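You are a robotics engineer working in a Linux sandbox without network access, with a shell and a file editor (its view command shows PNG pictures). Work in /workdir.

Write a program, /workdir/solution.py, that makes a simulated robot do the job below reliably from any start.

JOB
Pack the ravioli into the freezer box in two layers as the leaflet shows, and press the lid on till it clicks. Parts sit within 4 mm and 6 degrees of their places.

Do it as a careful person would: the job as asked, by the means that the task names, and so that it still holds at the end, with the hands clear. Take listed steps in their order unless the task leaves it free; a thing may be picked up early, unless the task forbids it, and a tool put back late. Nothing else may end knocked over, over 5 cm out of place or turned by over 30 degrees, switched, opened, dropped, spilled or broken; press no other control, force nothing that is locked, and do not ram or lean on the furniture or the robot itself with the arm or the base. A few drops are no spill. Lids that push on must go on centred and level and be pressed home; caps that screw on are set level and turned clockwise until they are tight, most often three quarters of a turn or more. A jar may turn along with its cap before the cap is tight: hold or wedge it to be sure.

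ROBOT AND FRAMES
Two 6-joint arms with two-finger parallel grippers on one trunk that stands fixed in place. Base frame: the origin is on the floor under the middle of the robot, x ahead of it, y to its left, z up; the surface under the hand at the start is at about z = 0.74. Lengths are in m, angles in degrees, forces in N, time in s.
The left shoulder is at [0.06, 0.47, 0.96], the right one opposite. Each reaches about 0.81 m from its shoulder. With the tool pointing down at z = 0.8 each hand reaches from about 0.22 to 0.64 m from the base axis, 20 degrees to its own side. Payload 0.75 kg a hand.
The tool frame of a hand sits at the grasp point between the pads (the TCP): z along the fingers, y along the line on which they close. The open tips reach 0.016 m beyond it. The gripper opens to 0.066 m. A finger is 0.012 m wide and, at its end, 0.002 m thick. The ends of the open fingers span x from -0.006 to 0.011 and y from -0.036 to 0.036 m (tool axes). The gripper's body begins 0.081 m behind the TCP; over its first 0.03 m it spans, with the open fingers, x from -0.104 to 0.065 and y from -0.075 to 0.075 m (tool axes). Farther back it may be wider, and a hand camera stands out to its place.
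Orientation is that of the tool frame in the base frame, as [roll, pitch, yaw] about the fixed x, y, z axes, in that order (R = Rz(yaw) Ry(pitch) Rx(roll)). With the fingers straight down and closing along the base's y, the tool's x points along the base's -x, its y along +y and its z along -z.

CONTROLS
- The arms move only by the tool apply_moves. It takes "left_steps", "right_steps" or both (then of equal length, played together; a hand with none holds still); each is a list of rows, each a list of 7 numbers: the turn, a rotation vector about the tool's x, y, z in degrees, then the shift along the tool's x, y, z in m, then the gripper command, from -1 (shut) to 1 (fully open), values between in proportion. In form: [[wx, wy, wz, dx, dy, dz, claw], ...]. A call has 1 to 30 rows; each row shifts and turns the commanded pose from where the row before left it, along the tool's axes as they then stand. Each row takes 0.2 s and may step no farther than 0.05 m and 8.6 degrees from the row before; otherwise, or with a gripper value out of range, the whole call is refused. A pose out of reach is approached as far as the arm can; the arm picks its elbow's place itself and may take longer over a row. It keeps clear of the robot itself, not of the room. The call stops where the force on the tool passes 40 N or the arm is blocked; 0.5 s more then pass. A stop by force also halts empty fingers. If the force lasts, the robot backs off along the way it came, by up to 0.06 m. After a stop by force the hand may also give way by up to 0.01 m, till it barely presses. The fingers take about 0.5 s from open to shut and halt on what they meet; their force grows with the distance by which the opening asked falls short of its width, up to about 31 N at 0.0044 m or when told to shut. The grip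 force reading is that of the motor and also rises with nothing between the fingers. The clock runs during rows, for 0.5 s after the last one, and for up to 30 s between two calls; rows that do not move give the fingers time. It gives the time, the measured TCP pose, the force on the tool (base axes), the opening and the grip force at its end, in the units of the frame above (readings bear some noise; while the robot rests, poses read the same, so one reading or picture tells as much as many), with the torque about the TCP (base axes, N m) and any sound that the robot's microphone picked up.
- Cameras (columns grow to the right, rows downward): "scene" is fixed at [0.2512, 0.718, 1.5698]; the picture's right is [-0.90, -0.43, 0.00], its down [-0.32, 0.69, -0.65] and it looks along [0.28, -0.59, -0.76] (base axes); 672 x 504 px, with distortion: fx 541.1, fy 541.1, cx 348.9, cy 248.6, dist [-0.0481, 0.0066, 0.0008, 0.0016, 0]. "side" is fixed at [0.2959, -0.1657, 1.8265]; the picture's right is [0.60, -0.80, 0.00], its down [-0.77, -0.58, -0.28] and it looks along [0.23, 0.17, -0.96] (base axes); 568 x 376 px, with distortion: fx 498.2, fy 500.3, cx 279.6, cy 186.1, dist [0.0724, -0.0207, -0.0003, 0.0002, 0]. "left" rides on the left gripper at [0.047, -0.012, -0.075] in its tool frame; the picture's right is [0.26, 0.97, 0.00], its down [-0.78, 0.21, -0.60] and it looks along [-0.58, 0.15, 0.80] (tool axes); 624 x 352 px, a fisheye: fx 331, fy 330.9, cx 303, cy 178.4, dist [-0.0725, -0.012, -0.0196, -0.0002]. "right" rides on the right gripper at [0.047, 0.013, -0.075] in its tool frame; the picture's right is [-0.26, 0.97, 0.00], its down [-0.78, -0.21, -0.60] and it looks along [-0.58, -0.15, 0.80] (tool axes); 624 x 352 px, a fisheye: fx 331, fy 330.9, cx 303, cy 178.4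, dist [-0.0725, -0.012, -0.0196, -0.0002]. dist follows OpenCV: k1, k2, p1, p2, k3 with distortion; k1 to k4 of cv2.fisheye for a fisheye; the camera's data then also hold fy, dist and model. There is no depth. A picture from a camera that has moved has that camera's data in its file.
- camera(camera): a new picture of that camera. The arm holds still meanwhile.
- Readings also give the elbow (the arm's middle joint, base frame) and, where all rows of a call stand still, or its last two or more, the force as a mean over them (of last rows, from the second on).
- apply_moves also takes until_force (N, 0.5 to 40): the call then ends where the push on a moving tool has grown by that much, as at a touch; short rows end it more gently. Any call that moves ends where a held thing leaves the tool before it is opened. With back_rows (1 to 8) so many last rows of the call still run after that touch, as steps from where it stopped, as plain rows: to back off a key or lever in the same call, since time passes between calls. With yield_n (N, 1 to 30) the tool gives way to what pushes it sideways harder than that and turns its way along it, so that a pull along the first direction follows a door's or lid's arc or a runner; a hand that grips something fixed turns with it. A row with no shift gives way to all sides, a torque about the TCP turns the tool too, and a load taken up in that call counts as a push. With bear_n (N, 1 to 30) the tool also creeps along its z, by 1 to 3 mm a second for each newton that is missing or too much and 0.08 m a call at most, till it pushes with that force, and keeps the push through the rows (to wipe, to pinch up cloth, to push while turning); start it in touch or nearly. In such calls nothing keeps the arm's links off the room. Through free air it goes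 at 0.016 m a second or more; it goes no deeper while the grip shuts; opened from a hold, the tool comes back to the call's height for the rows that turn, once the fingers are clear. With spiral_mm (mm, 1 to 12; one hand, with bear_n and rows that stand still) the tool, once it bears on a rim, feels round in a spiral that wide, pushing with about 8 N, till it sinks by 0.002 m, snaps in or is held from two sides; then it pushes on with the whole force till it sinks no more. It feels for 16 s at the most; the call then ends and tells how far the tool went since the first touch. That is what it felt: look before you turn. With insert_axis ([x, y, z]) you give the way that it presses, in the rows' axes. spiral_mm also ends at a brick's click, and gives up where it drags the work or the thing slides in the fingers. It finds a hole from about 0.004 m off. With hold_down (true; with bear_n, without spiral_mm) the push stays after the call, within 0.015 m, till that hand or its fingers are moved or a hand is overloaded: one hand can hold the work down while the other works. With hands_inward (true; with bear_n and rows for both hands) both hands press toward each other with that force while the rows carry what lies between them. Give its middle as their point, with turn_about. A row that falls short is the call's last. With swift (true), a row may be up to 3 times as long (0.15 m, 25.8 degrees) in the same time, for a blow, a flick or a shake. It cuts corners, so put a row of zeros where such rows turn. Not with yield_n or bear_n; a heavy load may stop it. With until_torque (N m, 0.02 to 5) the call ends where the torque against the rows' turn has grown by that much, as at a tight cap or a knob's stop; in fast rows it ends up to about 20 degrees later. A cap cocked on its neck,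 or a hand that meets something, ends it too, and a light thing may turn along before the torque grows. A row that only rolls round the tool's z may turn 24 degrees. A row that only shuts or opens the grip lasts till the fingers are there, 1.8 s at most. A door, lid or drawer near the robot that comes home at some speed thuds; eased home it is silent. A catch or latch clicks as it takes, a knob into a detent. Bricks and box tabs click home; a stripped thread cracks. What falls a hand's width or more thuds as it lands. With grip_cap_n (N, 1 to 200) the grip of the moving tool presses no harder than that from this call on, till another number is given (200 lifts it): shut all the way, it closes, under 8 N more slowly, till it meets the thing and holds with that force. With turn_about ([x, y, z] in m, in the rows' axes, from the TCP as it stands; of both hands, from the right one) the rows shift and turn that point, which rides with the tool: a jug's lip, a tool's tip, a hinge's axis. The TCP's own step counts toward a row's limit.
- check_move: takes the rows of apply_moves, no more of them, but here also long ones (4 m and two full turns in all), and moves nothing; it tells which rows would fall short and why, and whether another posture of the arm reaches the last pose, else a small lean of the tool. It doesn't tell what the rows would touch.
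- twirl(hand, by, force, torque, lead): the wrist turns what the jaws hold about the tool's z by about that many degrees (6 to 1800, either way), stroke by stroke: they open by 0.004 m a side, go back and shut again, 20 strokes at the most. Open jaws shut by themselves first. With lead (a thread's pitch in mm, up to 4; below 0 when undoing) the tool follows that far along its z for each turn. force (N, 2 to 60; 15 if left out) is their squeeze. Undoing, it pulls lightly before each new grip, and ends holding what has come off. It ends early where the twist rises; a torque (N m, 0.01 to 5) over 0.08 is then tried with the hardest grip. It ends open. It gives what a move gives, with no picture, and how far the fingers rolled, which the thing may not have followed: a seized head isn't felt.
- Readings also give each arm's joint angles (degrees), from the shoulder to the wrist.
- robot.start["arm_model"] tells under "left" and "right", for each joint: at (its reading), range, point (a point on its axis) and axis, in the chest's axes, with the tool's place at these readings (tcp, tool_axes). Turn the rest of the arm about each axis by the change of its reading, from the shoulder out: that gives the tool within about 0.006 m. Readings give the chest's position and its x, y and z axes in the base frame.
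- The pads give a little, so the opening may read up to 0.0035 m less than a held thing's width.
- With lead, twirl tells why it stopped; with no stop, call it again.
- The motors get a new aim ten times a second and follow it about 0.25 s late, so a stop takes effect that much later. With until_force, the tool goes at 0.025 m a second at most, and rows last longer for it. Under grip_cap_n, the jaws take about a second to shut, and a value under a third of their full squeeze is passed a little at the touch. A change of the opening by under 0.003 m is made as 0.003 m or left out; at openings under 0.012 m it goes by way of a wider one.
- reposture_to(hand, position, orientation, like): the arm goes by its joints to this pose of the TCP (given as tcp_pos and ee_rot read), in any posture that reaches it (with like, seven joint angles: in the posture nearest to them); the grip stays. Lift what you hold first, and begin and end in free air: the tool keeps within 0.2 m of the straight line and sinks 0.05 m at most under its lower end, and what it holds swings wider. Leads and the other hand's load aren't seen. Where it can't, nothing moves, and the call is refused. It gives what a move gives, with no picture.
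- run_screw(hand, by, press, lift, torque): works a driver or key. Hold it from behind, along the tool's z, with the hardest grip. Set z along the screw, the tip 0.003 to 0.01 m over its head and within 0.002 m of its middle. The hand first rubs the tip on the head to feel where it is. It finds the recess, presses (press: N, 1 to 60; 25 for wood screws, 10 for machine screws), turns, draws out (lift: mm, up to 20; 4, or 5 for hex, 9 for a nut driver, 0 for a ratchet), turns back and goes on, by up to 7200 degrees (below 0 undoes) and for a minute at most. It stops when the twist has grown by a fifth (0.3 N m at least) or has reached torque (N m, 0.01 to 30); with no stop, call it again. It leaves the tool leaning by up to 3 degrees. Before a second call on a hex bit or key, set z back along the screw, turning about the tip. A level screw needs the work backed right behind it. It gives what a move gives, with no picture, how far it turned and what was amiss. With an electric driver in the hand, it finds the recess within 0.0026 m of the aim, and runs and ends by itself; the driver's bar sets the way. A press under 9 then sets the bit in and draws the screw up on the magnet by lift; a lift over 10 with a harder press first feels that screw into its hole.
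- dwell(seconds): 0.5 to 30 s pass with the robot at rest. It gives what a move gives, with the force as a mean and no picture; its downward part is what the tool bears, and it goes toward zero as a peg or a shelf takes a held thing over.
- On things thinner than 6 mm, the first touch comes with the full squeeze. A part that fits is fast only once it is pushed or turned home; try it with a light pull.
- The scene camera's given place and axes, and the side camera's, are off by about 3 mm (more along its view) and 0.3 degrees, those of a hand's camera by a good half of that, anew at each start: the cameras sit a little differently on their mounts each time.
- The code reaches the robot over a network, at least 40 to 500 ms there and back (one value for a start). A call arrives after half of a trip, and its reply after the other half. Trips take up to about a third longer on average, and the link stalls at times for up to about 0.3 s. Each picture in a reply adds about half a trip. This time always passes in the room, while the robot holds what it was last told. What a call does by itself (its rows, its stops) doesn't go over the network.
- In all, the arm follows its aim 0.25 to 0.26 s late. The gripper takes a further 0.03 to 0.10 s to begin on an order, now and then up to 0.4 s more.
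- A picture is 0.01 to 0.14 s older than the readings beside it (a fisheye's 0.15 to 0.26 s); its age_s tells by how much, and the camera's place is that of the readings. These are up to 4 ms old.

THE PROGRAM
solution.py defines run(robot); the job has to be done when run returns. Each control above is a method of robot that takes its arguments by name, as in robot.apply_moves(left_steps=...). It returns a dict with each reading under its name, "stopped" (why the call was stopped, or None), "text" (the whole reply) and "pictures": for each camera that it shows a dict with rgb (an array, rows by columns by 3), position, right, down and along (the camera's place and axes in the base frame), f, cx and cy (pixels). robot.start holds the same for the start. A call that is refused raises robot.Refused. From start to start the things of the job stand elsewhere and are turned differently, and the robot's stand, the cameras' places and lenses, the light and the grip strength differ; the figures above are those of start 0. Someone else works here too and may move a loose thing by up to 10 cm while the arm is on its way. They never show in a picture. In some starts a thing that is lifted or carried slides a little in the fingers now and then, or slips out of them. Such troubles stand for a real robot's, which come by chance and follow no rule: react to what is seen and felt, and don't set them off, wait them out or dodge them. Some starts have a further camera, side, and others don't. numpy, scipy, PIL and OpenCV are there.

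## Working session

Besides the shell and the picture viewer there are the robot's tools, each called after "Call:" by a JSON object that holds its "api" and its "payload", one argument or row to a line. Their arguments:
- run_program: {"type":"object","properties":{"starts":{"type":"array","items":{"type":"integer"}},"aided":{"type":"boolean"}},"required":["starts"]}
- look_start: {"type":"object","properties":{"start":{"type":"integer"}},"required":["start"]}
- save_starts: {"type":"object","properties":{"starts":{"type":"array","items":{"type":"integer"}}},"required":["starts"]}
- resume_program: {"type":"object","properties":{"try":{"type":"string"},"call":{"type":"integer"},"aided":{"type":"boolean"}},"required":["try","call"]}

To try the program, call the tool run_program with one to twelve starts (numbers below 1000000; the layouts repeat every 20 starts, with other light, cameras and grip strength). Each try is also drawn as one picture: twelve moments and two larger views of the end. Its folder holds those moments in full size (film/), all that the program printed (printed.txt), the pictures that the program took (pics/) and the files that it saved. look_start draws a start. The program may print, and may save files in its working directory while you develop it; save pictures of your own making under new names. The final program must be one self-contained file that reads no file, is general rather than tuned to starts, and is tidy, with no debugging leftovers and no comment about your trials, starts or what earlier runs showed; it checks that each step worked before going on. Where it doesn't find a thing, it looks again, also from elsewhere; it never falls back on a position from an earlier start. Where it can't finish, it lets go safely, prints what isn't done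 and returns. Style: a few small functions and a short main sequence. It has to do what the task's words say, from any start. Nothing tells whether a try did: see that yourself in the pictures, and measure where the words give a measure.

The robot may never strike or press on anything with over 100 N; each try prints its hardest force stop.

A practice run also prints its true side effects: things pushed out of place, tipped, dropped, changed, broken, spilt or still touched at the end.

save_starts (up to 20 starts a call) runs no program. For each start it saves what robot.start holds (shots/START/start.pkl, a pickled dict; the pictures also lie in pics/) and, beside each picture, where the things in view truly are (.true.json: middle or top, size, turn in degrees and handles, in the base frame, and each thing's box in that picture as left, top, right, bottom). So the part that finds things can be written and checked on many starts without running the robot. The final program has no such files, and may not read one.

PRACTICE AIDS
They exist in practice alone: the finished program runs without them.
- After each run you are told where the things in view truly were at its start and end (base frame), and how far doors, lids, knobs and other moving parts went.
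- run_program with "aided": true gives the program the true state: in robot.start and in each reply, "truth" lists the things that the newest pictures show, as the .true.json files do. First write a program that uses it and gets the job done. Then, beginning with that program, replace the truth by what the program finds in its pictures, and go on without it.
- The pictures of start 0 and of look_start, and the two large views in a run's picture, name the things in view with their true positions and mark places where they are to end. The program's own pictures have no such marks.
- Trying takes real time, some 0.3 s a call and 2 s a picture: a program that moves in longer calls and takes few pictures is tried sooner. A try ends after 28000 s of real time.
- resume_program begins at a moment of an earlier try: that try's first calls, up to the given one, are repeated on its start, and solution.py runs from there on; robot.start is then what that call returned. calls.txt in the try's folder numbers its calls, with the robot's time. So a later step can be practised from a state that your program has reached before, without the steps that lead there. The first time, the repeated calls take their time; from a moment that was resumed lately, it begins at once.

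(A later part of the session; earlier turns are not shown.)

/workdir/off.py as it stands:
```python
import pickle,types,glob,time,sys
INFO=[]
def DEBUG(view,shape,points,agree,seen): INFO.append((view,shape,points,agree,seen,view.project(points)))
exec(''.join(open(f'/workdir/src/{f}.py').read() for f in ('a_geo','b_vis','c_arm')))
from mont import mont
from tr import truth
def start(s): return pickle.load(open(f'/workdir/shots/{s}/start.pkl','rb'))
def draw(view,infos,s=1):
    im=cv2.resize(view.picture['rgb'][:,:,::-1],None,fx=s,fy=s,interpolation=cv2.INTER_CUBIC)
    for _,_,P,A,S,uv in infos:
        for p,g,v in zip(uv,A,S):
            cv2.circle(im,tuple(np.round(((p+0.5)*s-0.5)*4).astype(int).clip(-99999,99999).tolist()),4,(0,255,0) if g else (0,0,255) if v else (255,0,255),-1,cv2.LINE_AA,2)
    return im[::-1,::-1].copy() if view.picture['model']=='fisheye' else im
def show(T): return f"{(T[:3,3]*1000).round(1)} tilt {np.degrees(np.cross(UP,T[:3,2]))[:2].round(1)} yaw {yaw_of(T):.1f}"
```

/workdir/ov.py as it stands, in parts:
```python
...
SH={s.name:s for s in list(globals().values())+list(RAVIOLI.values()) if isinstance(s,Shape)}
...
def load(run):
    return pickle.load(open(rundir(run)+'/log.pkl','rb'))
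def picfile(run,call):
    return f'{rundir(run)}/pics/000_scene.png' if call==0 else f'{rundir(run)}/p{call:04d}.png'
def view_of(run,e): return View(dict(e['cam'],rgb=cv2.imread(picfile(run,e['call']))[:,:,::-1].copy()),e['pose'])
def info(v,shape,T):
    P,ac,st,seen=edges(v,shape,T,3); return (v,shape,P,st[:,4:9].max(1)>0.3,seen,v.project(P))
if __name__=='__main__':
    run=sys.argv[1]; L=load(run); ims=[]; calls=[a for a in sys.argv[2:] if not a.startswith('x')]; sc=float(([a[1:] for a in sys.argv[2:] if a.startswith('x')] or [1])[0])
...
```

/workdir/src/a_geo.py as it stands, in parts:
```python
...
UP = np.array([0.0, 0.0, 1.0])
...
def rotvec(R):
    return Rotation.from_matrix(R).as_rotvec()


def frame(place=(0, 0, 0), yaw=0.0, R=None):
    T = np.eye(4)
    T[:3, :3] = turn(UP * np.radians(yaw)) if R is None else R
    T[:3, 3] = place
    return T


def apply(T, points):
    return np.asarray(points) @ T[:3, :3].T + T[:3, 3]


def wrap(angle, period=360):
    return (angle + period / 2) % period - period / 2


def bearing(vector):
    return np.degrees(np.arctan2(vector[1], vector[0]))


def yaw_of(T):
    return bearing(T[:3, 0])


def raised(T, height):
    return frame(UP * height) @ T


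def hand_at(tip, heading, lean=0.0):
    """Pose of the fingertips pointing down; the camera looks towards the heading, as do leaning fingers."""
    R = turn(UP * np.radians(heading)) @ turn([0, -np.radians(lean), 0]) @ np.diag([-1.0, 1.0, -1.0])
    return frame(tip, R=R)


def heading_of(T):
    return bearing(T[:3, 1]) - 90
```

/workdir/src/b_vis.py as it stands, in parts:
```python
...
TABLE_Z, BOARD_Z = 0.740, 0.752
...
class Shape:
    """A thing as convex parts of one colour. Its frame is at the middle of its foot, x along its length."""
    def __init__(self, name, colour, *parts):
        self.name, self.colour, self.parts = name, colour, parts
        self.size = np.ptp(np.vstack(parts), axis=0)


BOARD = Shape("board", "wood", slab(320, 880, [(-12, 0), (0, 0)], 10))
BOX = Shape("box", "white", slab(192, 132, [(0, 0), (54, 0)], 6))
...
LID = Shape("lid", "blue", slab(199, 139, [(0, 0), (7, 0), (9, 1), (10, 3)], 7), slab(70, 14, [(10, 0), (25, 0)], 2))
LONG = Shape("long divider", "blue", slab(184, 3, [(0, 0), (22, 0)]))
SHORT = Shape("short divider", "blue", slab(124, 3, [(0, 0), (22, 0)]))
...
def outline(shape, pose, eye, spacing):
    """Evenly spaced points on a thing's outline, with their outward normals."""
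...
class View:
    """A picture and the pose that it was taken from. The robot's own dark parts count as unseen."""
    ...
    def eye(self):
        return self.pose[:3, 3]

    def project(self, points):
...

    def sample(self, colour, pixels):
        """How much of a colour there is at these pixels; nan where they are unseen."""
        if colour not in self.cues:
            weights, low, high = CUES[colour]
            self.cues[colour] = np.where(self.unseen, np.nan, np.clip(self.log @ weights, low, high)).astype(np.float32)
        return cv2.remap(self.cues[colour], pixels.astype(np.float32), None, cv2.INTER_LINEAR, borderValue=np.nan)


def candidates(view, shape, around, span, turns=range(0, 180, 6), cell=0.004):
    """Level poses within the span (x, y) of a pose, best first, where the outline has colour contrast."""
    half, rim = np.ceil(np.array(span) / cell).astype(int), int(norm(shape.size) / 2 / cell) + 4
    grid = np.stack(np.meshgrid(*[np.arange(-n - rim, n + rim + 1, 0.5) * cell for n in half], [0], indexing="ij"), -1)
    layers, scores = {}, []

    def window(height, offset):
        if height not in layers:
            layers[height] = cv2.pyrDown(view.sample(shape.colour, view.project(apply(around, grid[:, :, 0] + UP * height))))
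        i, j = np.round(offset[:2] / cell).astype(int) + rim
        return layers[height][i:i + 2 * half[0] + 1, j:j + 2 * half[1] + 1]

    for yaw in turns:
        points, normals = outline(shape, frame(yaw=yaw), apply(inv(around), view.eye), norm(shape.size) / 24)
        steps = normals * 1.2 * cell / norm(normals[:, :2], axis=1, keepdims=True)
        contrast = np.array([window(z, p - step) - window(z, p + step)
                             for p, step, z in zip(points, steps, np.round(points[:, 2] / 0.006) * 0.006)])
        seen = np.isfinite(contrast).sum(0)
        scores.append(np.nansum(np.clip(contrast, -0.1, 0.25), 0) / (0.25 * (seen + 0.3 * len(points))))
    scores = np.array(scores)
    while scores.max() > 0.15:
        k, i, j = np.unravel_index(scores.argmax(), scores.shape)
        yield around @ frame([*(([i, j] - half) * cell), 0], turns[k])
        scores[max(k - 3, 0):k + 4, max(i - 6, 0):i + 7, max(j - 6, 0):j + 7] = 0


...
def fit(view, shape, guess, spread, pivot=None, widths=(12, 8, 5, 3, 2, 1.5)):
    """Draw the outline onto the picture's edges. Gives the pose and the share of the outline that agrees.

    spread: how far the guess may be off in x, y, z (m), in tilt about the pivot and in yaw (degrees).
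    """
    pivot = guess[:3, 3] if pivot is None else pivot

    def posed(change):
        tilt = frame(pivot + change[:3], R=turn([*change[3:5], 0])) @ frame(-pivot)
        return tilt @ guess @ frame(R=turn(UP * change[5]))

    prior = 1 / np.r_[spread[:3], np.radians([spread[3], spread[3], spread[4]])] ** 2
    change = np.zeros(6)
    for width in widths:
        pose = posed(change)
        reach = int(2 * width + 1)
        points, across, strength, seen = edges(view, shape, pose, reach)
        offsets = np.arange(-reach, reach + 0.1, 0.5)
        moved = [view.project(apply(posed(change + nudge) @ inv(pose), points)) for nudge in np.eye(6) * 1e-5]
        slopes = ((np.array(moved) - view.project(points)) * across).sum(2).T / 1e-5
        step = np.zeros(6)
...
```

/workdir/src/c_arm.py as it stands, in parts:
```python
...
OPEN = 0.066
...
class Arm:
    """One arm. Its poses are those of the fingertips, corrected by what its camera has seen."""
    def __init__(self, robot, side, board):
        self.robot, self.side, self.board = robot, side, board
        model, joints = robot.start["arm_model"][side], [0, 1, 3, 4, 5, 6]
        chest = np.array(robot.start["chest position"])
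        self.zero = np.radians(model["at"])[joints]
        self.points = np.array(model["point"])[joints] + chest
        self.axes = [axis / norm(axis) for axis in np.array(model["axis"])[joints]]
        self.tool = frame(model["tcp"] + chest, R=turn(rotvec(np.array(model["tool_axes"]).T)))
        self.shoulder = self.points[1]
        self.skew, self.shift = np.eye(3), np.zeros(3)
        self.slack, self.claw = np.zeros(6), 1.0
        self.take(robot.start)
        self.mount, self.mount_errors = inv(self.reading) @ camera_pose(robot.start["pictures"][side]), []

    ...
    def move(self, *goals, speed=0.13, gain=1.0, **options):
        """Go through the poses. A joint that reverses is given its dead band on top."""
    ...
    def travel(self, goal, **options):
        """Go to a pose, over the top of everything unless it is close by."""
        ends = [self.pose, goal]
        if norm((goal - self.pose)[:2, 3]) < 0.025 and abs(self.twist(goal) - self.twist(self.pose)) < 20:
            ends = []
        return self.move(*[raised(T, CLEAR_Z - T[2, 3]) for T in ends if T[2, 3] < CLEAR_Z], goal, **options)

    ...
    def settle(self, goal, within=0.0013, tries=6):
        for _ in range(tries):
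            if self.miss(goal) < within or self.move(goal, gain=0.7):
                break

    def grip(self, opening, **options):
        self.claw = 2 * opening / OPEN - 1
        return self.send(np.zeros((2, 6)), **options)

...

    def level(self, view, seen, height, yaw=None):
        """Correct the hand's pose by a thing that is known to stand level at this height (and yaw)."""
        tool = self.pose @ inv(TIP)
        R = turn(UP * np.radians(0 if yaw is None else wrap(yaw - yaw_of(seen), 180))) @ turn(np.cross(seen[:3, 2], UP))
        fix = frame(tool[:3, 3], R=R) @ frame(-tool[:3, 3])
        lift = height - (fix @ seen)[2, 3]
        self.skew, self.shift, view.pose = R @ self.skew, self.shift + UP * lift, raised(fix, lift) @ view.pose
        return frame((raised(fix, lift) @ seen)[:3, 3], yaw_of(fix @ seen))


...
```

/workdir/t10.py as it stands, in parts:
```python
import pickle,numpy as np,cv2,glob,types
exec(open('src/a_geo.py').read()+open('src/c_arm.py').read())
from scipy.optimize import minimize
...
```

View /workdir/v/a.png

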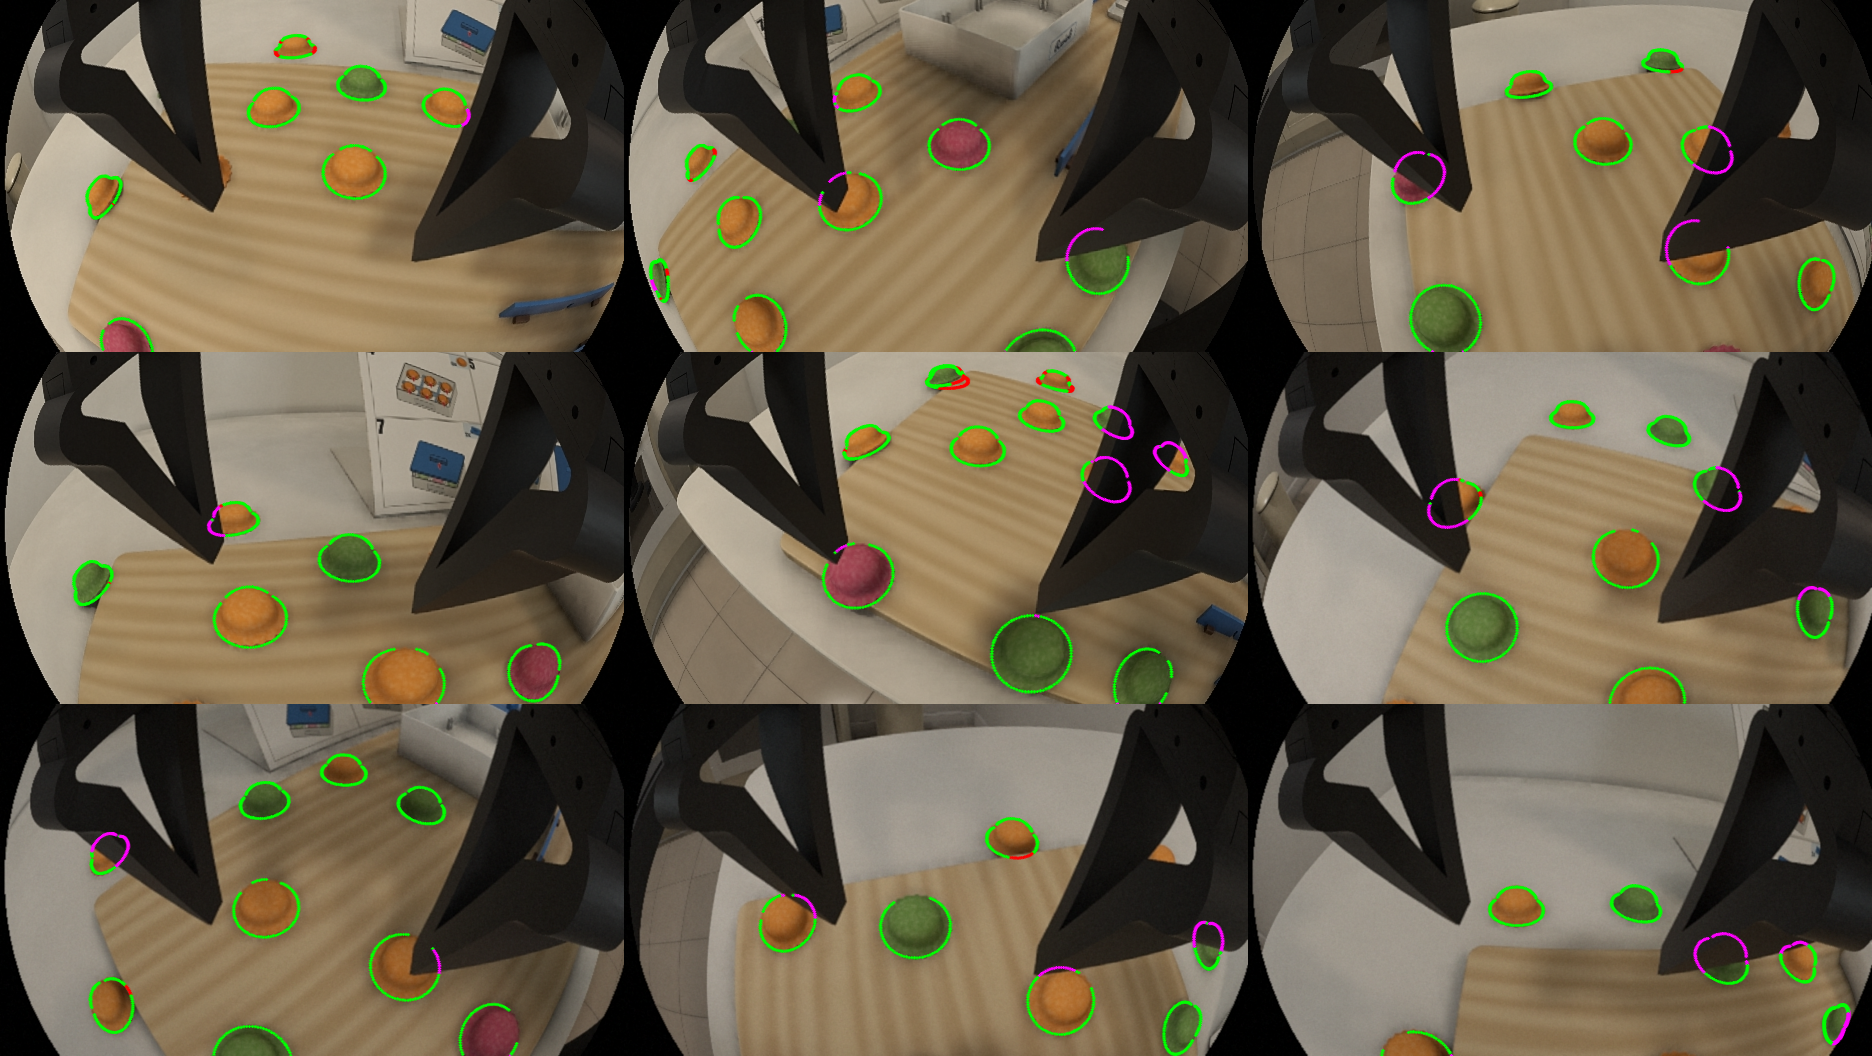

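```bash
cd /workdir && mkdir -p old && cp -r src old/src1 && python3 - <<'E'
import re
s=open('src/b_vis.py').read()
s=s.replace('''    prior = 1 / np.r_[spread[:3], np.radians([spread[3], spread[3], spread[4]])] ** 2
''','''    prior = 1 / np.r_[spread[:3], np.radians(spread[3:])] ** 2
''').replace("in tilt about the pivot and in yaw (degrees).","in tilt about x and y through the pivot and in yaw (degrees).")
s=s.replace('''        self.size = np.ptp(np.vstack(parts), axis=0)
''','''        self.size = np.ptp(np.vstack(parts), axis=0)
        self.round, self.broad = self.size[0] < 0.05, self.size[1] > 0.1
''')
s=s.replace('''    def sample(self, colour, pixels):''','''    def hide(self, shape, pose):
        """Count what a thing at this pose covers as unseen."""
        cover = np.zeros(self.unseen.shape, np.uint8)
        for part in shape.parts:
            rim = outline(Shape("", "", part), pose, self.eye, 0.002)[0]
            cv2.fillPoly(cover, [self.project(rim).round().astype(np.int32)], 1)
        self.unseen, self.cues = self.unseen | (cv2.dilate(cover, np.ones((13, 13), np.uint8)) > 0), {}

    def sample(self, colour, pixels):''')
s=s.replace("def candidates(view, shape, around, span, turns=range(0, 180, 6), cell=0.004):","def candidates(view, shape, around, span, turns=range(-90, 90, 6), cell=0.004):")
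s=s.replace("    layers, scores = {}, []\n","    layers, scores, turns = {}, [], [0] if shape.round else turns\n")
open('src/b_vis.py','w').write(s)
s=open('src/c_arm.py').read()
s=s.replace("self.slack, self.claw = np.zeros(6), 1.0","self.slack, self.claw = np.zeros(6), 1.0\n        self.load = self.held = None  # the thing in the fingers, and its pose seen from them")
open('src/c_arm.py','w').write(s)
E
cat > src/d_skill.py <<'E'
# ---------------------------------------------------------------- finding, taking and setting down

class Trouble(Exception):
    """An attempt at a step has failed."""


class Thing:
    """A thing of the job, with the pose where it was seen last."""

    def __init__(self, shape, pose):
        self.shape, self.pose = shape, pose


def best_fit(view, shape, guesses, spread, pivot=None, count=4):
    fits = [fit(view, shape, guess, spread, pivot) for guess in islice(guesses, count)]
    return max(fits, key=lambda found: found[1], default=(None, 0))


def gap(shape, pose, other):
    """How far the corners of a thing lie apart between two poses."""
    corners = np.zeros((1, 3)) if shape.round else shape.parts[0]
    return norm(apply(pose, corners) - apply(other, corners), axis=1).max()


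def find_board(robot):
    for name in ("scene", "side", "left", "right"):
        if name in robot.start["pictures"]:
            view, tilt = View(robot.start["pictures"][name]), 3 if name in ("left", "right") else 0.3
            guesses = candidates(view, BOARD, frame((0.47, 0, BOARD_Z)), (0.2, 0.3), range(-21, 22, 3), 0.008)
            pose, share = best_fit(view, BOARD, guesses, (0.02, 0.02, 0.004, tilt, tilt, 3))
            if share > 0.5:
                return frame((*pose[:2, 3], BOARD_Z), yaw_of(pose))
    raise Trouble("the board was not found")


def inset(arm, pose):
    """How far a place lies inside the edge of the board."""
    return (BOARD.size / 2 - abs(apply(inv(arm.board), pose[:3, 3])))[:2].min()


def take_bearings(arm):
    """Set the yaw of a levelled hand right by the edges of the board."""
    view = arm.view()
    guesses = candidates(view, BOARD, arm.board, (0.03, 0.03), range(-8, 9, 2))
    seen, share = best_fit(view, BOARD, guesses, (0.01, 0.01, 0.001, 0.3, 0.3, 2), arm.pose[:3, 3])
    if share > 0.3:
        arm.board = arm.level(seen, BOARD_Z, yaw_of(arm.board))


def look(arm):
    """A view from the hand. What the hand holds is measured in it, and then left out."""
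    view = arm.view()
    if arm.load:
        camera, view.pose = view.pose, inv(arm.pose) @ view.pose
        seen, share = fit(view, arm.load.shape, arm.held, (0.003, 0.0005, 0.002, 0.3, 3, 0.3), np.zeros(3))
        arm.held, view.pose = seen if share > 0.3 else arm.held, camera
        view.hide(arm.load.shape, arm.pose @ arm.held)
    return view


def measure(arm, thing, view, guesses, doubt, enough):
    """Take the best fit as the thing's pose, if it agrees well enough. A broad thing also levels the hand."""
    shape = thing.shape
    tilt, pivot = (12, None) if shape.round else (1.2 if shape.broad else 0.4, arm.pose[:3, 3])
    seen, share = best_fit(view, shape, guesses, (doubt, doubt, 0.008 if shape.round else 0.002, tilt, tilt, 4), pivot)
    if share > enough:
        thing.pose = arm.level(seen, BOARD_Z if inset(arm, seen) > 0 else TABLE_Z) if shape.broad else seen
    return share > enough


def survey(arm, place, swing=0, distance=0.17):
    """Go where the hand's camera overlooks a place."""
    sight = hand_at((0, 0, 0), bearing(place[:3, 3] - arm.shoulder) + swing, -5)
    arm.travel(frame(place[:3, 3] - distance * sight[:3, :3] @ (-0.42, 0, 0.9)) @ sight)


def find(arm, thing, swing=0, span=0.15, wanted=lambda pose: True):
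    """Search around where a thing was seen last, from several sides if need be."""
    near = frame((*thing.pose[:2, 3], BOARD_Z if inset(arm, thing.pose) > 0 else TABLE_Z), yaw_of(thing.pose))
    for more, farther in ((0, 0), (50, 0.03), (-50, 0.03), (20, 0.1), (-20, 0.1)):
        survey(arm, near, swing + more, 0.11 + 0.4 * span + farther)
        view = look(arm)
        guesses = filter(wanted, candidates(view, thing.shape, near, (span + farther,) * 2))
        if measure(arm, thing, view, guesses, 0.01, 0.75 - farther):
            return
    raise Trouble(f"the {thing.shape.name} was not found")


def look_at(arm, thing):
    """Measure anew a thing that should still be where it was. Tells whether it is seen."""
    view, shape = look(arm), thing.shape
    others = candidates(view, shape, thing.pose, 0.55 * shape.size[:2] + 0.01, range(-12, 13, 4))
    return measure(arm, thing, view, [thing.pose, *islice(others, 2)], 0.004, 0.42)


def approach(arm, thing, stance):
    """Bring the hand to a stance, given in the thing's frame, till it sees the thing where it expects it."""
    for _ in range(4):
        before = thing.pose
        if arm.strain(before @ stance) > 1.2:
            raise Trouble(f"the {thing.shape.name} is out of reach")
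        arm.travel(before @ stance)
        if not look_at(arm, thing):
            break
        if gap(thing.shape, before, thing.pose) < 0.012:
            return
    raise Trouble(f"the {thing.shape.name} is not where it was")


def easiest(arm, options):
    """Of (cost, poses, choice) options, the choice that is cheap and whose poses the arm reaches well."""
    def total(option):
        strain = arm.strain(*option[1])
        return option[0] + strain ** 2 + 100 * max(strain - 1, 0)
    return min(options, key=total)[2]


def rib_grasps(height, offsets=(0,), leans=range(-15, 26, 5)):
    """Costs and poses of the hand on an upright rib along the x of a thing."""
    return [(abs(lean) / 20, frame(yaw=end) @ hand_at((offset, 0, height), 0, lean))
            for offset, end, lean in product(offsets, (0, 180), leans)]


def pick(arm, thing, grasp, width, force=31):
    """Close in on a thing, looking twice on the way, and grip it where it is this wide."""
    for height in (0.055, 0.018):
        approach(arm, thing, raised(grasp, height))
    arm.move(thing.pose @ grasp, speed=0.04)
    arm.settle(thing.pose @ grasp)
    arm.grip(0, grip_cap_n=force)
    if not 0.5 * width < arm.width < width + 0.003:
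        raise Trouble(f"the {thing.shape.name} was not gripped")
    arm.load, arm.held = thing, inv(arm.pose) @ thing.pose


def let_go(arm, room=0.02, rise=0.06):
    """Open by this much, draw the fingers up, and open them fully."""
    if arm.load:
        arm.load.pose, arm.load = arm.pose @ arm.held, None
    arm.grip(min(arm.width + room, OPEN))
    arm.move(raised(arm.pose, rise), speed=0.06)
    arm.grip(OPEN)


def set_down(arm, pose, lift=None):
    """Carry the held thing to a free place, high up or lifted by this much."""
    goal = pose @ inv(arm.held)
    if lift is None:
        arm.travel(raised(goal, 0.02))
    else:
        arm.move(raised(arm.pose, lift), raised(goal, lift), speed=0.07)
    arm.move(goal, speed=0.04)
    let_go(arm)


E
cat > src/e_job.py <<'E'
# ---------------------------------------------------------------- the steps of the job

def park_lid(arm, lid):
    """Lay the lid on the table beside the board, which frees the wood in front of the right arm."""
    find(arm, lid)
    take_bearings(arm)
    rests = [arm.board @ frame((-0.03, -0.545, TABLE_Z - BOARD_Z), yaw) for yaw in (0, 180)]
    grasp, rest = easiest(arm, [(cost, [lid.pose @ grasp, rest @ grasp], (grasp, rest))
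                                for (cost, grasp), rest in product(rib_grasps(0.014), rests)])
    pick(arm, lid, grasp, 0.014)
    set_down(arm, rest)


def bring_box(arm, box):
    """Carry the box by a wall to where the right hand reaches all of its cells."""
    find(arm, box)
    goals = [arm.board @ frame((0.072, -0.295, 0), yaw) for yaw in (90, 270)]
    grasps = [(0.3 * cost + abs(grasp[0, 3]) / 0.06, frame(yaw=wall) @ frame((0, half, 0)) @ grasp)
              for wall, half, most in ((0, 0.065, 0.06), (180, 0.065, 0.06), (90, 0.095, 0.035), (270, 0.095, 0.035))
              for cost, grasp in rib_grasps(0.034, np.linspace(-most, most, 5))]
    grasp, goal = easiest(arm, [(cost + abs(wrap(yaw_of(goal) - yaw_of(box.pose))) / 180,
                                 [box.pose @ grasp, goal @ grasp], (grasp, goal))
                                for (cost, grasp), goal in product(grasps, goals)])
    pick(arm, box, grasp, 0.0025)
    set_down(arm, goal, 0.04)
    find(arm, box)


def outside(box):
    return lambda pose: (abs(apply(inv(box.pose), pose[:3, 3])) > BOX.size / 2 + 0.01)[:2].any()


def fit_divider(arm, box, divider, slot):
    """Lower a divider slantwise into the box, turn it in line with its guides, and slide it down them."""
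    find(arm, divider, -45, 0.12, outside(box))
    offsets = (0,) if divider.shape is LONG else (-0.015, 0.018)
    slots = [slot @ frame(yaw=yaw) for yaw in (0, 180)]
    grasp, slot = easiest(arm, [(cost, [divider.pose @ grasp, box.pose @ slot @ grasp], (grasp, slot))
                                for (cost, grasp), slot in product(rib_grasps(0.011, offsets), slots)])
    pick(arm, divider, grasp, 0.003)
    arm.move(raised(arm.pose, 0.03), speed=0.04)
    look(arm)
    slant = frame(yaw=18 if divider.shape is LONG else 24)
    approach(arm, box, raised(slot @ slant, 0.064) @ inv(arm.held))

    def aim(height, change=np.eye(4)):
        return box.pose @ raised(slot @ change, height) @ inv(arm.held)

    arm.move(aim(0.064, slant), aim(0.032, slant), speed=0.04)
    arm.settle(aim(0.032, slant))
    arm.move(aim(0.032), speed=0.03)
    look_at(arm, box)
    arm.settle(aim(0.030))
    arm.move(aim(0.002), speed=0.02)
    look_at(arm, box)
    print("seated", show(inv(slot) @ inv(box.pose) @ arm.pose @ arm.held))
    let_go(arm, 0.012, 0.07)
    look_at(arm, box)


E
cat > e.py <<'E'
def run(robot):
    board=find_board(robot)
    L,R=Arm(robot,'left',board),Arm(robot,'right',board)
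    survey(L,board@frame((0.03,0.31,0)),0,0.23)
    lid=Thing(LID,board@frame((0.06,-0.26,0),90)); box=Thing(BOX,board@frame((0.04,0,0),90))
    def retry(f,*a):
        for k in range(3):
            try: return f(*a)
            except Trouble as t:
                say('TROUBLE',t); let_go(a[0])
    retry(park_lid,R,lid); mark('lid parked')
    retry(bring_box,R,box); mark('box brought')
    fit_divider(R,box,Thing(LONG,R.board@frame((-0.125,0,0),90)),frame((0,0,0.002))); mark('long')
    fit_divider(R,box,Thing(SHORT,R.board@frame((-0.08,-0.078,0),90)),frame((-0.031,0,0.002),90)); mark('short1')
    fit_divider(R,box,Thing(SHORT,R.board@frame((-0.08,0.078,0),90)),frame((0.031,0,0.002),90)); mark('short2')
E
python3 - <<'E'
s=open('/workdir/src/c_arm.py').read()
s=s.replace('''    def level(self, view, seen, height, yaw=None):''','''    def level(self, seen, height, yaw=None):''')
s=s.replace('''        self.skew, self.shift, view.pose = R @ self.skew, self.shift + UP * lift, raised(fix, lift) @ view.pose
''','''        self.skew, self.shift = R @ self.skew, self.shift + UP * lift
''')
open('/workdir/src/c_arm.py','w').write(s)
E
cat > dev.py <<'E'


# ======================= dev wrapper
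import pickle as _pk, time as _time, traceback as _tb, builtins as _bi
class _Dev:
    n=0; truth=None; log=[]; k=0; pic_call=0; clock=0; out=[]; arm=None
def show(T): return "None" if T is None else f"{(T[:3,3]*1000).round(1)} t{np.degrees(np.cross(UP,T[:3,2]))[:2].round(1)} y{yaw_of(T):.1f}"
def showh(T): return f"{(T[:3,3]*1000).round(1)} hd {heading_of(T):.1f} lean {np.degrees(np.arcsin(-T[2,0])):.1f} roll {np.degrees(np.arcsin(T[2,1])):.1f}"
def note(*a): _Dev.out.append(' '.join(str(x) for x in a))
def say(*a): note(*a); _bi.print(f'[{_Dev.n}]',*a)
print=say
def mark(s): note(f'== {s} call {_Dev.n} clock {_Dev.clock}')
_fit=fit
def fit(view,shape,guess,spread,pivot=None,*a,**k):
    T,sc=_fit(view,shape,guess,spread,pivot,*a,**k)[:2]
    _Dev.log.append(dict(call=_Dev.pic_call,cam={k:v for k,v in view.picture.items() if k!='rgb'},pose=view.pose.copy(),shape=shape.name,guess=guess,spread=spread,pivot=pivot,a=a,k=k,T=T,sc=sc,truth=_Dev.truth,hidden=getattr(view,'hidden',[])[:]))
    if view.pose[2,3]<0.3: note(f"   hand#{_Dev.pic_call} {shape.name} sc {sc:.2f} d{((T-guess)[:3,3]*1000).round(1)} r{np.degrees(rotvec(T[:3,:3]@guess[:3,:3].T)).round(1)}")
    return T,sc
_hide=View.hide
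def _hd(s,shape,pose): s.hidden=getattr(s,'hidden',[])+[(shape.name,pose)]; return _hide(s,shape,pose)
View.hide=_hd
_best=best_fit
def best_fit(view,shape,*a,**k):
    n=len(_Dev.log); T,sc=_best(view,shape,*a,**k); E=_Dev.log[n:]
    tr=''
    if T is not None:
        C=[t for t in _Dev.truth or [] if shape.name in t['name']]
        if C:
            t=min(C,key=lambda t:norm(np.array(t['centre'][:2])-T[:2,3])); tr=f"TRUE {(np.array(t['centre'])*1000).round().astype(int)} y{t['yaw']:.0f} t{t['tilt']}"
    note(f"   fit#{_Dev.pic_call} {shape.name} {show(T)} sc {sc:.2f} of {[round(float(e['sc']),2) for e in E]} {tr}")
    return T,sc
class _Proxy:
    def __init__(s,r): s._r=r; s.start=r.start; s.Refused=r.Refused; _Dev.truth=r.start.get('truth')
    def __getattr__(s,name):
        f=getattr(s._r,name)
        def call(*a,**k):
            r=f(*a,**k); _Dev.n+=1; _Dev.clock=r.get('clock',_Dev.clock)
            if name=='camera': _Dev.pic_call=_Dev.n; _Dev.truth=r.get('truth'); cv2.imwrite(f'p{_Dev.n:04d}.png',list(r['pictures'].values())[0]['rgb'][:,:,::-1])
            if r.get('stopped'): say(f"   !! call {_Dev.n} stopped: {r['stopped']}")
            for key in r:
                if 'sound' in key or 'heard' in key: say(f"   !! call {_Dev.n} {key}: {r[key]}")
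            if any(w in r.get('text','').lower() for w in('sound','microphone','heard','click','thud')): note(f"   !! call {_Dev.n} text:",[l for l in r['text'].split('\n') if any(w in l.lower() for w in('sound','microphone','heard','click','thud'))])
            return r
        return call
_level=Arm.level
def _lv(s,seen,h,yaw=None):
    T=_level(s,seen,h,yaw); note(f"     level {s.side} skew {np.degrees(rotvec(s.skew)).round(1)} dz {s.shift[2]*1000:.1f} -> {show(T)}"); return T
Arm.level=_lv
_grip=Arm.grip
def _gr(s,w,**k):
    r=_grip(s,w,**k); note(f"   grip#{_Dev.n} {s.side} {w:.4f} {k} -> w {s.width} F {s.reply[s.side+'_gripper_force']} at {showh(s.pose)}"); return r
Arm.grip=_gr
_move=Arm.move
def _mv(s,*g,**k):
    r=_move(s,*g,**k); note(f"      mv#{_Dev.n} {s.side[0]} to {showh(g[-1])} off {((s.pose-g[-1])[:3,3]*1000).round(1)} r{np.degrees(rotvec(s.pose[:3,:3]@g[-1][:3,:3].T)).round(1)} F{s.reply[s.side+'_force']} st {s.strain(g[-1]):.2f}"); return r
Arm.move=_mv
def tell(*names):
    for t in _Dev.truth or []:
        if any(n in t['name'] for n in names): note('   TRUE',t['name'],t['centre'],t['yaw'],'tilt',t['tilt'])
_run=run
def run(robot):
    try: _run(_Proxy(robot))
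    except Exception: say(_tb.format_exc()[-700:])
    finally: _pk.dump(_Dev.log,open('log.pkl','wb')); say('END clock',_Dev.clock); open('dev.txt','w').write('\n'.join(_Dev.out)+'\n')
E
cat > mk.sh <<'E'
#!/bin/sh
cd /workdir; cat src/a_geo.py src/b_vis.py src/c_arm.py src/d_skill.py src/e_job.py "$@" dev.py > solution.py; python3 -m py_compile solution.py
E
python3 - <<'E'
s=open('/workdir/ov.py').read()
s=s.replace("def view_of(run,e): return View(dict(e['cam'],rgb=cv2.imread(picfile(run,e['call']))[:,:,::-1].copy()),e['pose'])","""def view_of(run,e):
    v=View(dict(e['cam'],rgb=cv2.imread(picfile(run,e['call']))[:,:,::-1].copy()),e['pose'])
    for n,p in e.get('hidden',[]): v.hide(SH[n],p)
    return v""")
open('/workdir/ov.py','w').write(s)
E
./mk.sh e.py
```

```text
(no output)
```

Call:
{"api": "run_program", "payload": {
  "starts": [0,5],
  "aided": true
}}

```text
start 0: the program ran to its end; ended at 94 s after 61 calls; force stops 0; side effects: fb long is still touched; picture: runs/009_start0/film.png
truly, at the start (base frame, m): freezer box middle [0.575, 0.0, 0.779], turned -90.0 degrees; long divider middle [0.4, 0.0, 0.763], turned -90.0 degrees; short divider middle [0.445, 0.078, 0.763], turned -90.0 degrees; short divider middle [0.445, -0.078, 0.763], turned -90.0 degrees; box shelf middle [0.447, -0.26, 0.765], turned -88.0 degrees; orange raviolo middle [0.489, 0.452, 0.757], turned -160.0 degrees; orange raviolo middle [0.544, 0.244, 0.761], turned 120.0 degrees; orange raviolo middle [0.735, 0.334, 0.749], turned -34.0 degrees; orange raviolo middle [0.629, 0.168, 0.761], turned -177.0 degrees; orange raviolo middle [0.524, 0.355, 0.761], turned -66.0 degrees; orange raviolo middle [0.605, 0.321, 0.761], turned 90.0 degrees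; green raviolo middle [0.382, 0.254, 0.761], turned 86.0 degrees; pink raviolo middle [0.516, 0.16, 0.761], turned -31.0 degrees; green raviolo middle [0.65, 0.248, 0.761], turned -51.0 degrees; green raviolo middle [0.388, 0.178, 0.761], turned -20.0 degrees; pink raviolo middle [0.378, 0.366, 0.761], turned 53.0 degrees
truly, at the end (base frame, m): freezer box middle [0.592, -0.294, 0.779], turned -90.0 degrees; long divider middle [0.517, -0.226, 0.833], turned -70.0 degrees; short divider middle [0.444, 0.078, 0.763], turned -90.0 degrees; short divider middle [0.445, -0.078, 0.763], turned -90.0 degrees; box shelf middle [0.447, -0.26, 0.765], turned -88.0 degrees; orange raviolo middle [0.489, 0.452, 0.757], turned -160.0 degrees; orange raviolo middle [0.543, 0.244, 0.761], turned 120.0 degrees; orange raviolo middle [0.735, 0.334, 0.749], turned -34.0 degrees; orange raviolo middle [0.628, 0.168, 0.761], turned -177.0 degrees; orange raviolo middle [0.523, 0.355, 0.761], turned -66.0 degrees; orange raviolo middle [0.604, 0.321, 0.761], turned 90.0 degrees; green raviolo middle [0.381, 0.254, 0.761], turned 86.0 degrees; pink raviolo middle [0.515, 0.16, 0.761], turned -31.0 degrees; green raviolo middle [0.649, 0.248, 0.761], turned -51.0 degrees; green raviolo middle [0.387, 0.178, 0.761], turned -20.0 degrees; pink raviolo middle [0.377, 0.366, 0.761], turned 54.0 degrees
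[61] Traceback (most recent call last):
  File "solution.py", line 718, in run
    try: _run(_Proxy(robot))
         ~~~~^^^^^^^^^^^^^^^
  File "solution.py", line 654, in run
    fit_divider(R,box,Thing(LONG,R.board@frame((-0.125,0,0),90)),frame((0,0,0.002))); mark('long')
    ~~~~~~~~~~~^^^^^^^^^^^^^^^^^^^^^^^^^^^^^^^^^^^^^^^^^^^^^^^^^^^^^^^^^^^^^^^^^^^^^
  File "solution.py", line 625, in fit_divider
    approach(arm, box, raised(slot @ slant, 0.064) @ inv(arm.held))
    ~~~~~~~~^^^^^^^^^^^^^^^^^^^^^^^^^^^^^^^^^^^^^^^^^^^^^^^^^^^^^^^
  File "solution.py", line 533, in approach
    raise Trouble(f"the {thing.shape.name} is not where it was")
<run_path>.Trouble: the box is not where it was

[61] END clock 94.0

start 5: the program ran to its end; ended at 81 s after 45 calls; force stops 0; side effects: none; picture: runs/009_start5/film.png
truly, at the start (base frame, m): freezer box middle [0.459, -0.087, 0.779], turned 78.0 degrees; long divider middle [0.3, -0.05, 0.763], turned -90.0 degrees; short divider middle [0.345, 0.028, 0.763], turned -90.0 degrees; short divider middle [0.345, -0.128, 0.763], turned -90.0 degrees; box shelf middle [0.347, -0.31, 0.765], turned -88.0 degrees; orange raviolo middle [0.283, 0.308, 0.761], turned 160.0 degrees; orange raviolo middle [0.392, 0.311, 0.761], turned 13.0 degrees; orange raviolo middle [0.56, 0.423, 0.749], turned 121.0 degrees; orange raviolo middle [0.557, 0.093, 0.761], turned 72.0 degrees; orange raviolo middle [0.474, 0.274, 0.761], turned -66.0 degrees; orange raviolo middle [0.632, 0.221, 0.749], turned 7.0 degrees; green raviolo middle [0.315, 0.22, 0.761], turned -135.0 degrees; pink raviolo middle [0.396, 0.119, 0.761], turned -26.0 degrees; green raviolo middle [0.55, 0.198, 0.761], turned -51.0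 degrees; green raviolo middle [0.285, 0.104, 0.761], turned -23.0 degrees; pink raviolo middle [0.462, 0.385, 0.761], turned 143.0 degrees
truly, at the end (base frame, m): freezer box middle [0.5, -0.346, 0.779], turned 88.0 degrees; long divider middle [0.3, -0.05, 0.763], turned -90.0 degrees; short divider middle [0.345, 0.028, 0.763], turned -90.0 degrees; short divider middle [0.345, -0.128, 0.763], turned -90.0 degrees; box shelf middle [0.347, -0.31, 0.765], turned -88.0 degrees; orange raviolo middle [0.283, 0.308, 0.761], turned 160.0 degrees; orange raviolo middle [0.392, 0.311, 0.761], turned 13.0 degrees; orange raviolo middle [0.56, 0.423, 0.749], turned 121.0 degrees; orange raviolo middle [0.557, 0.093, 0.761], turned 72.0 degrees; orange raviolo middle [0.474, 0.274, 0.761], turned -66.0 degrees; orange raviolo middle [0.632, 0.221, 0.749], turned 7.0 degrees; green raviolo middle [0.315, 0.22, 0.761], turned -134.0 degrees; pink raviolo middle [0.396, 0.119, 0.761], turned -26.0 degrees; green raviolo middle [0.55, 0.198, 0.761], turned -51.0 degrees; green raviolo middle [0.285, 0.104, 0.761], turned -23.0 degrees; pink raviolo middle [0.462, 0.385, 0.761], turned 143.0 degrees
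[45] Traceback (most recent call last):
  File "solution.py", line 718, in run
    try: _run(_Proxy(robot))
         ~~~~^^^^^^^^^^^^^^^
  File "solution.py", line 654, in run
    fit_divider(R,box,Thing(LONG,R.board@frame((-0.125,0,0),90)),frame((0,0,0.002))); mark('long')
    ~~~~~~~~~~~^^^^^^^^^^^^^^^^^^^^^^^^^^^^^^^^^^^^^^^^^^^^^^^^^^^^^^^^^^^^^^^^^^^^^
  File "solution.py", line 616, in fit_divider
    find(arm, divider, -45, 0.12, outside(box))
    ~~~~^^^^^^^^^^^^^^^^^^^^^^^^^^^^^^^^^^^^^^^
  File "solution.py", line 512, in find
    raise Trouble(f"the {thing.shape.name} was not found")
<run_path>.Trouble: the long divider was not found

[45] END clock 81.1
```

```bash
cd /workdir && grep -v '^      mv' runs/009_start0/dev.txt | cut -c1-170 | head -50; echo; grep -A12 'box brought' runs/009_start5/dev.txt | grep -v '^      mv' | cut -c1-170; python3 ov.py 009_start0 37-61
```

```text
   fit#0 board [517.8  -4.5 753. ] t[-0. -0.] y-0.2 sc 0.79 of [0.79, 0.66, 0.57, 0.67] 
   fit#3 lid [ 599.3 -260.3  747.8] t[0.4 2.2] y90.4 sc 0.92 of [0.92, 0.89, 0.6, 0.54] 
     level right skew [-0.4 -2.2  0. ] dz 1.5 -> [ 605.9 -261.5  752. ] t[0. 0.] y90.4
   fit#4 board [ 5.182e+02 -7.000e-01  7.521e+02] t[ 0.  -0.1] y1.7 sc 0.23 of [0.23] 
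   fit#6 lid [ 604.  -261.3  752.3] t[0.4 0.2] y90.9 sc 0.78 of [0.78, 0.77, 0.77] 
     level right skew [-0.8 -2.4  0. ] dz 1.3 -> [ 604.3 -261.9  752. ] t[0. 0.] y90.9
   fit#8 lid [ 604.5 -262.   752.2] t[ 0.3 -0. ] y90.7 sc 0.76 of [0.76, 0.76, 0.33] 
     level right skew [-1.1 -2.4  0. ] dz 1.1 -> [ 604.5 -262.2  752. ] t[0. 0.] y90.7
   grip#11 right 0.0000 {'grip_cap_n': 31} -> w 0.0133 F 30.9 at [ 605.1 -263.   765.3] hd -89.4 lean 0.1 roll -0.0
   grip#14 right 0.0333 {} -> w 0.0331 F 0.1 at [ 491.8 -549.8  754.8] hd -0.2 lean 0.7 roll -0.5
   grip#16 right 0.0660 {} -> w 0.0661 F 0.0 at [ 492.3 -549.7  817.1] hd -0.0 lean 0.7 roll -0.4
== lid parked call 16 clock 29.1
   fit#18 box [575.5  -5.6 749.6] t[-0.6  0.6] y91.5 sc 0.96 of [0.96, 0.95, 0.61, 0.5] TRUE [575   0 779] y-90 t0
     level right skew [-0.5 -3.  -0. ] dz 1.5 -> [577.2  -4.1 752. ] t[0. 0.] y91.5
   fit#20 box [575.6 -10.5 746.8] t[-1.7  0.5] y89.6 sc 0.51 of [0.51, 0.49, 0.32] TRUE [575   0 779] y-90 t0
     level right skew [ 1.2 -3.5 -0.1] dz 4.0 -> [576.5  -7.5 752. ] t[0. 0.] y89.6
   fit#22 box [575.7  -8.  751.8] t[0.  0.2] y89.5 sc 0.51 of [0.51, 0.51, 0.31] TRUE [575   0 779] y-90 t0
     level right skew [ 1.1 -3.6 -0. ] dz 4.3 -> [575.9  -8.1 752. ] t[0. 0.] y89.5
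   grip#25 right 0.0000 {'grip_cap_n': 31} -> w 0.0023 F 30.8 at [ 575.9 -102.3  786.6] hd -1.0 lean 25.1 roll -0.5
   grip#28 right 0.0223 {} -> w 0.0224 F 0.0 at [ 591.  -394.7  789.8] hd -0.8 lean 25.5 roll -0.5
   grip#30 right 0.0660 {} -> w 0.0657 F 0.0 at [ 591.8 -393.2  851.8] hd -0.5 lean 25.4 roll -0.1
   fit#32 box [ 594.7 -289.4  756.7] t[ 1.7 -1. ] y90.7 sc 0.87 of [0.87, 0.58, 0.57, 0.42] TRUE [ 593 -294  779] y-90 t0
     level right skew [-0.6 -2.6 -0. ] dz 1.3 -> [ 591.7 -294.6  752. ] t[0. 0.] y90.7
== box brought call 32 clock 58.4
   fit#34 long divider [402.6   3.9 751.7] t[-0.  -0.1] y91.2 sc 0.85 of [0.85, 0.85, 0.76, 0.71] TRUE [400   0 763] y-90 t0
   fit#36 long divider [402.2 -11.7 751.1] t[0.  0.1] y90.2 sc 0.73 of [0.71, 0.73, 0.67] TRUE [400   0 763] y-90 t0
   fit#38 long divider [402.6 -11.7 750.7] t[0.  0.3] y89.8 sc 0.73 of [0.73, 0.67, 0.57] TRUE [400   0 763] y-90 t0
   fit#40 long divider [402.4   1.1 750. ] t[0.  0.5] y89.8 sc 0.62 of [0.59, 0.62, 0.51] TRUE [400   0 763] y-90 t0
   fit#42 long divider [399.6  14.1 749. ] t[0.1 0.7] y90.2 sc 0.60 of [0.59, 0.6, 0.42] TRUE [400   0 763] y-90 t0
   fit#44 long divider [398.2 -13.1 747.8] t[0.1 1. ] y90.3 sc 0.75 of [0.7, 0.75, 0.59] TRUE [400   0 763] y-90 t0
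   fit#46 long divider [401.3 -12.4 747. ] t[0.2 1.1] y89.7 sc 0.67 of [0.67, 0.62, 0.54] TRUE [400   0 763] y-90 t0
   grip#51 right 0.0000 {'grip_cap_n': 31} -> w 0.0023 F 31.1 at [403.  -12.7 758.6] hd -90.1 lean -5.3 roll -1.2
   hand#53 long divider sc 0.59 d[0.2 0.3 1.4] r[ 0.1  0.8 -0. ]
   hand#55 long divider sc 0.55 d[ 0.6 -0.   0.7] r[ 0.  -0.3  0.1]
   fit#55 box [ 508.5 -228.9  753.4] t[-0.2  0.7] y92.0 sc 0.53 of [0.48, 0.53, 0.18] TRUE [ 447 -260  765] y-88 t0
     level right skew [-0.4 -3.3 -0. ] dz 0.8 -> [ 509.7 -228.6  752. ] t[0. 0.] y92.0
   hand#57 long divider sc 0.48 d[ 0.2 -0.1  0.3] r[ 0.  -0.5  0.1]
   fit#57 box [ 591.7 -297.3  747.9] t[0.7 0.4] y90.5 sc 0.84 of [0.34, 0.84, 0.57] TRUE [ 592 -294  779] y-90 t0
     level right skew [-1.1 -3.7  0. ] dz 3.5 -> [ 592.4 -298.5  752. ] t[0. 0.] y90.5
   hand#59 long divider sc 0.60 d[ 0.8 -0.1  0.5] r[0.  0.9 0. ]
   fit#59 box [ 520.4 -232.1  751.4] t[ 0.2 -0.2] y91.9 sc 0.49 of [0.44, 0.49, 0.43] TRUE [ 447 -260  765] y-88 t0
     level right skew [-1.3 -3.5  0. ] dz 4.0 -> [ 520.  -232.4  752. ] t[0. 0.] y91.9
   hand#61 long divider sc 0.59 d[ 0.6 -0.1  0.2] r[-0.  -0.2  0.1]
   fit#61 box [ 461.9 -235.2  752.5] t[-0.4  0.1] y90.6 sc 0.60 of [0.21, 0.59, 0.6] TRUE [ 447 -260  765] y-88 t0
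     level right skew [-0.9 -3.6  0. ] dz 3.6 -> [ 462.1 -234.5  752. ] t[0. 0.] y90.6
Traceback (most recent call last):
  File "solution.py", line 718, in run
    try: _run(_Proxy(robot))
         ~~~~^^^^^^^^^^^^^^^
  File "solution.py", line 654, in run

== box brought call 35 clock 61.4
   fit#37 long divider [357.6 -69.5 751.3] t[-0.  -0.1] y91.6 sc 0.60 of [0.38, 0.6, 0.49, 0.58] TRUE [300 -50 763] y-90 t0
   fit#39 long divider [354.6  -7.1 751.6] t[-0.  -0.1] y91.5 sc 0.60 of [0.49, 0.43, 0.6, 0.49] TRUE [300 -50 763] y-90 t0
   fit#41 long divider [ 360.3 -100.   751.5] t[ 0.  -0.1] y91.4 sc 0.59 of [0.29, 0.59, 0.31, 0.47] TRUE [300 -50 763] y-90 t0
   fit#43 long divider [358.6  56.9 751.6] t[-0.  -0.1] y91.1 sc 0.50 of [0.35, 0.45, 0.5, 0.5] TRUE [300 -50 763] y-90 t0
   fit#45 long divider [ 363.9 -100.4  751.7] t[-0.  -0.1] y90.9 sc 0.40 of [0.26, 0.28, 0.4, 0.26] TRUE [300 -50 763] y-90 t0
Traceback (most recent call last):
  File "solution.py", line 718, in run
```

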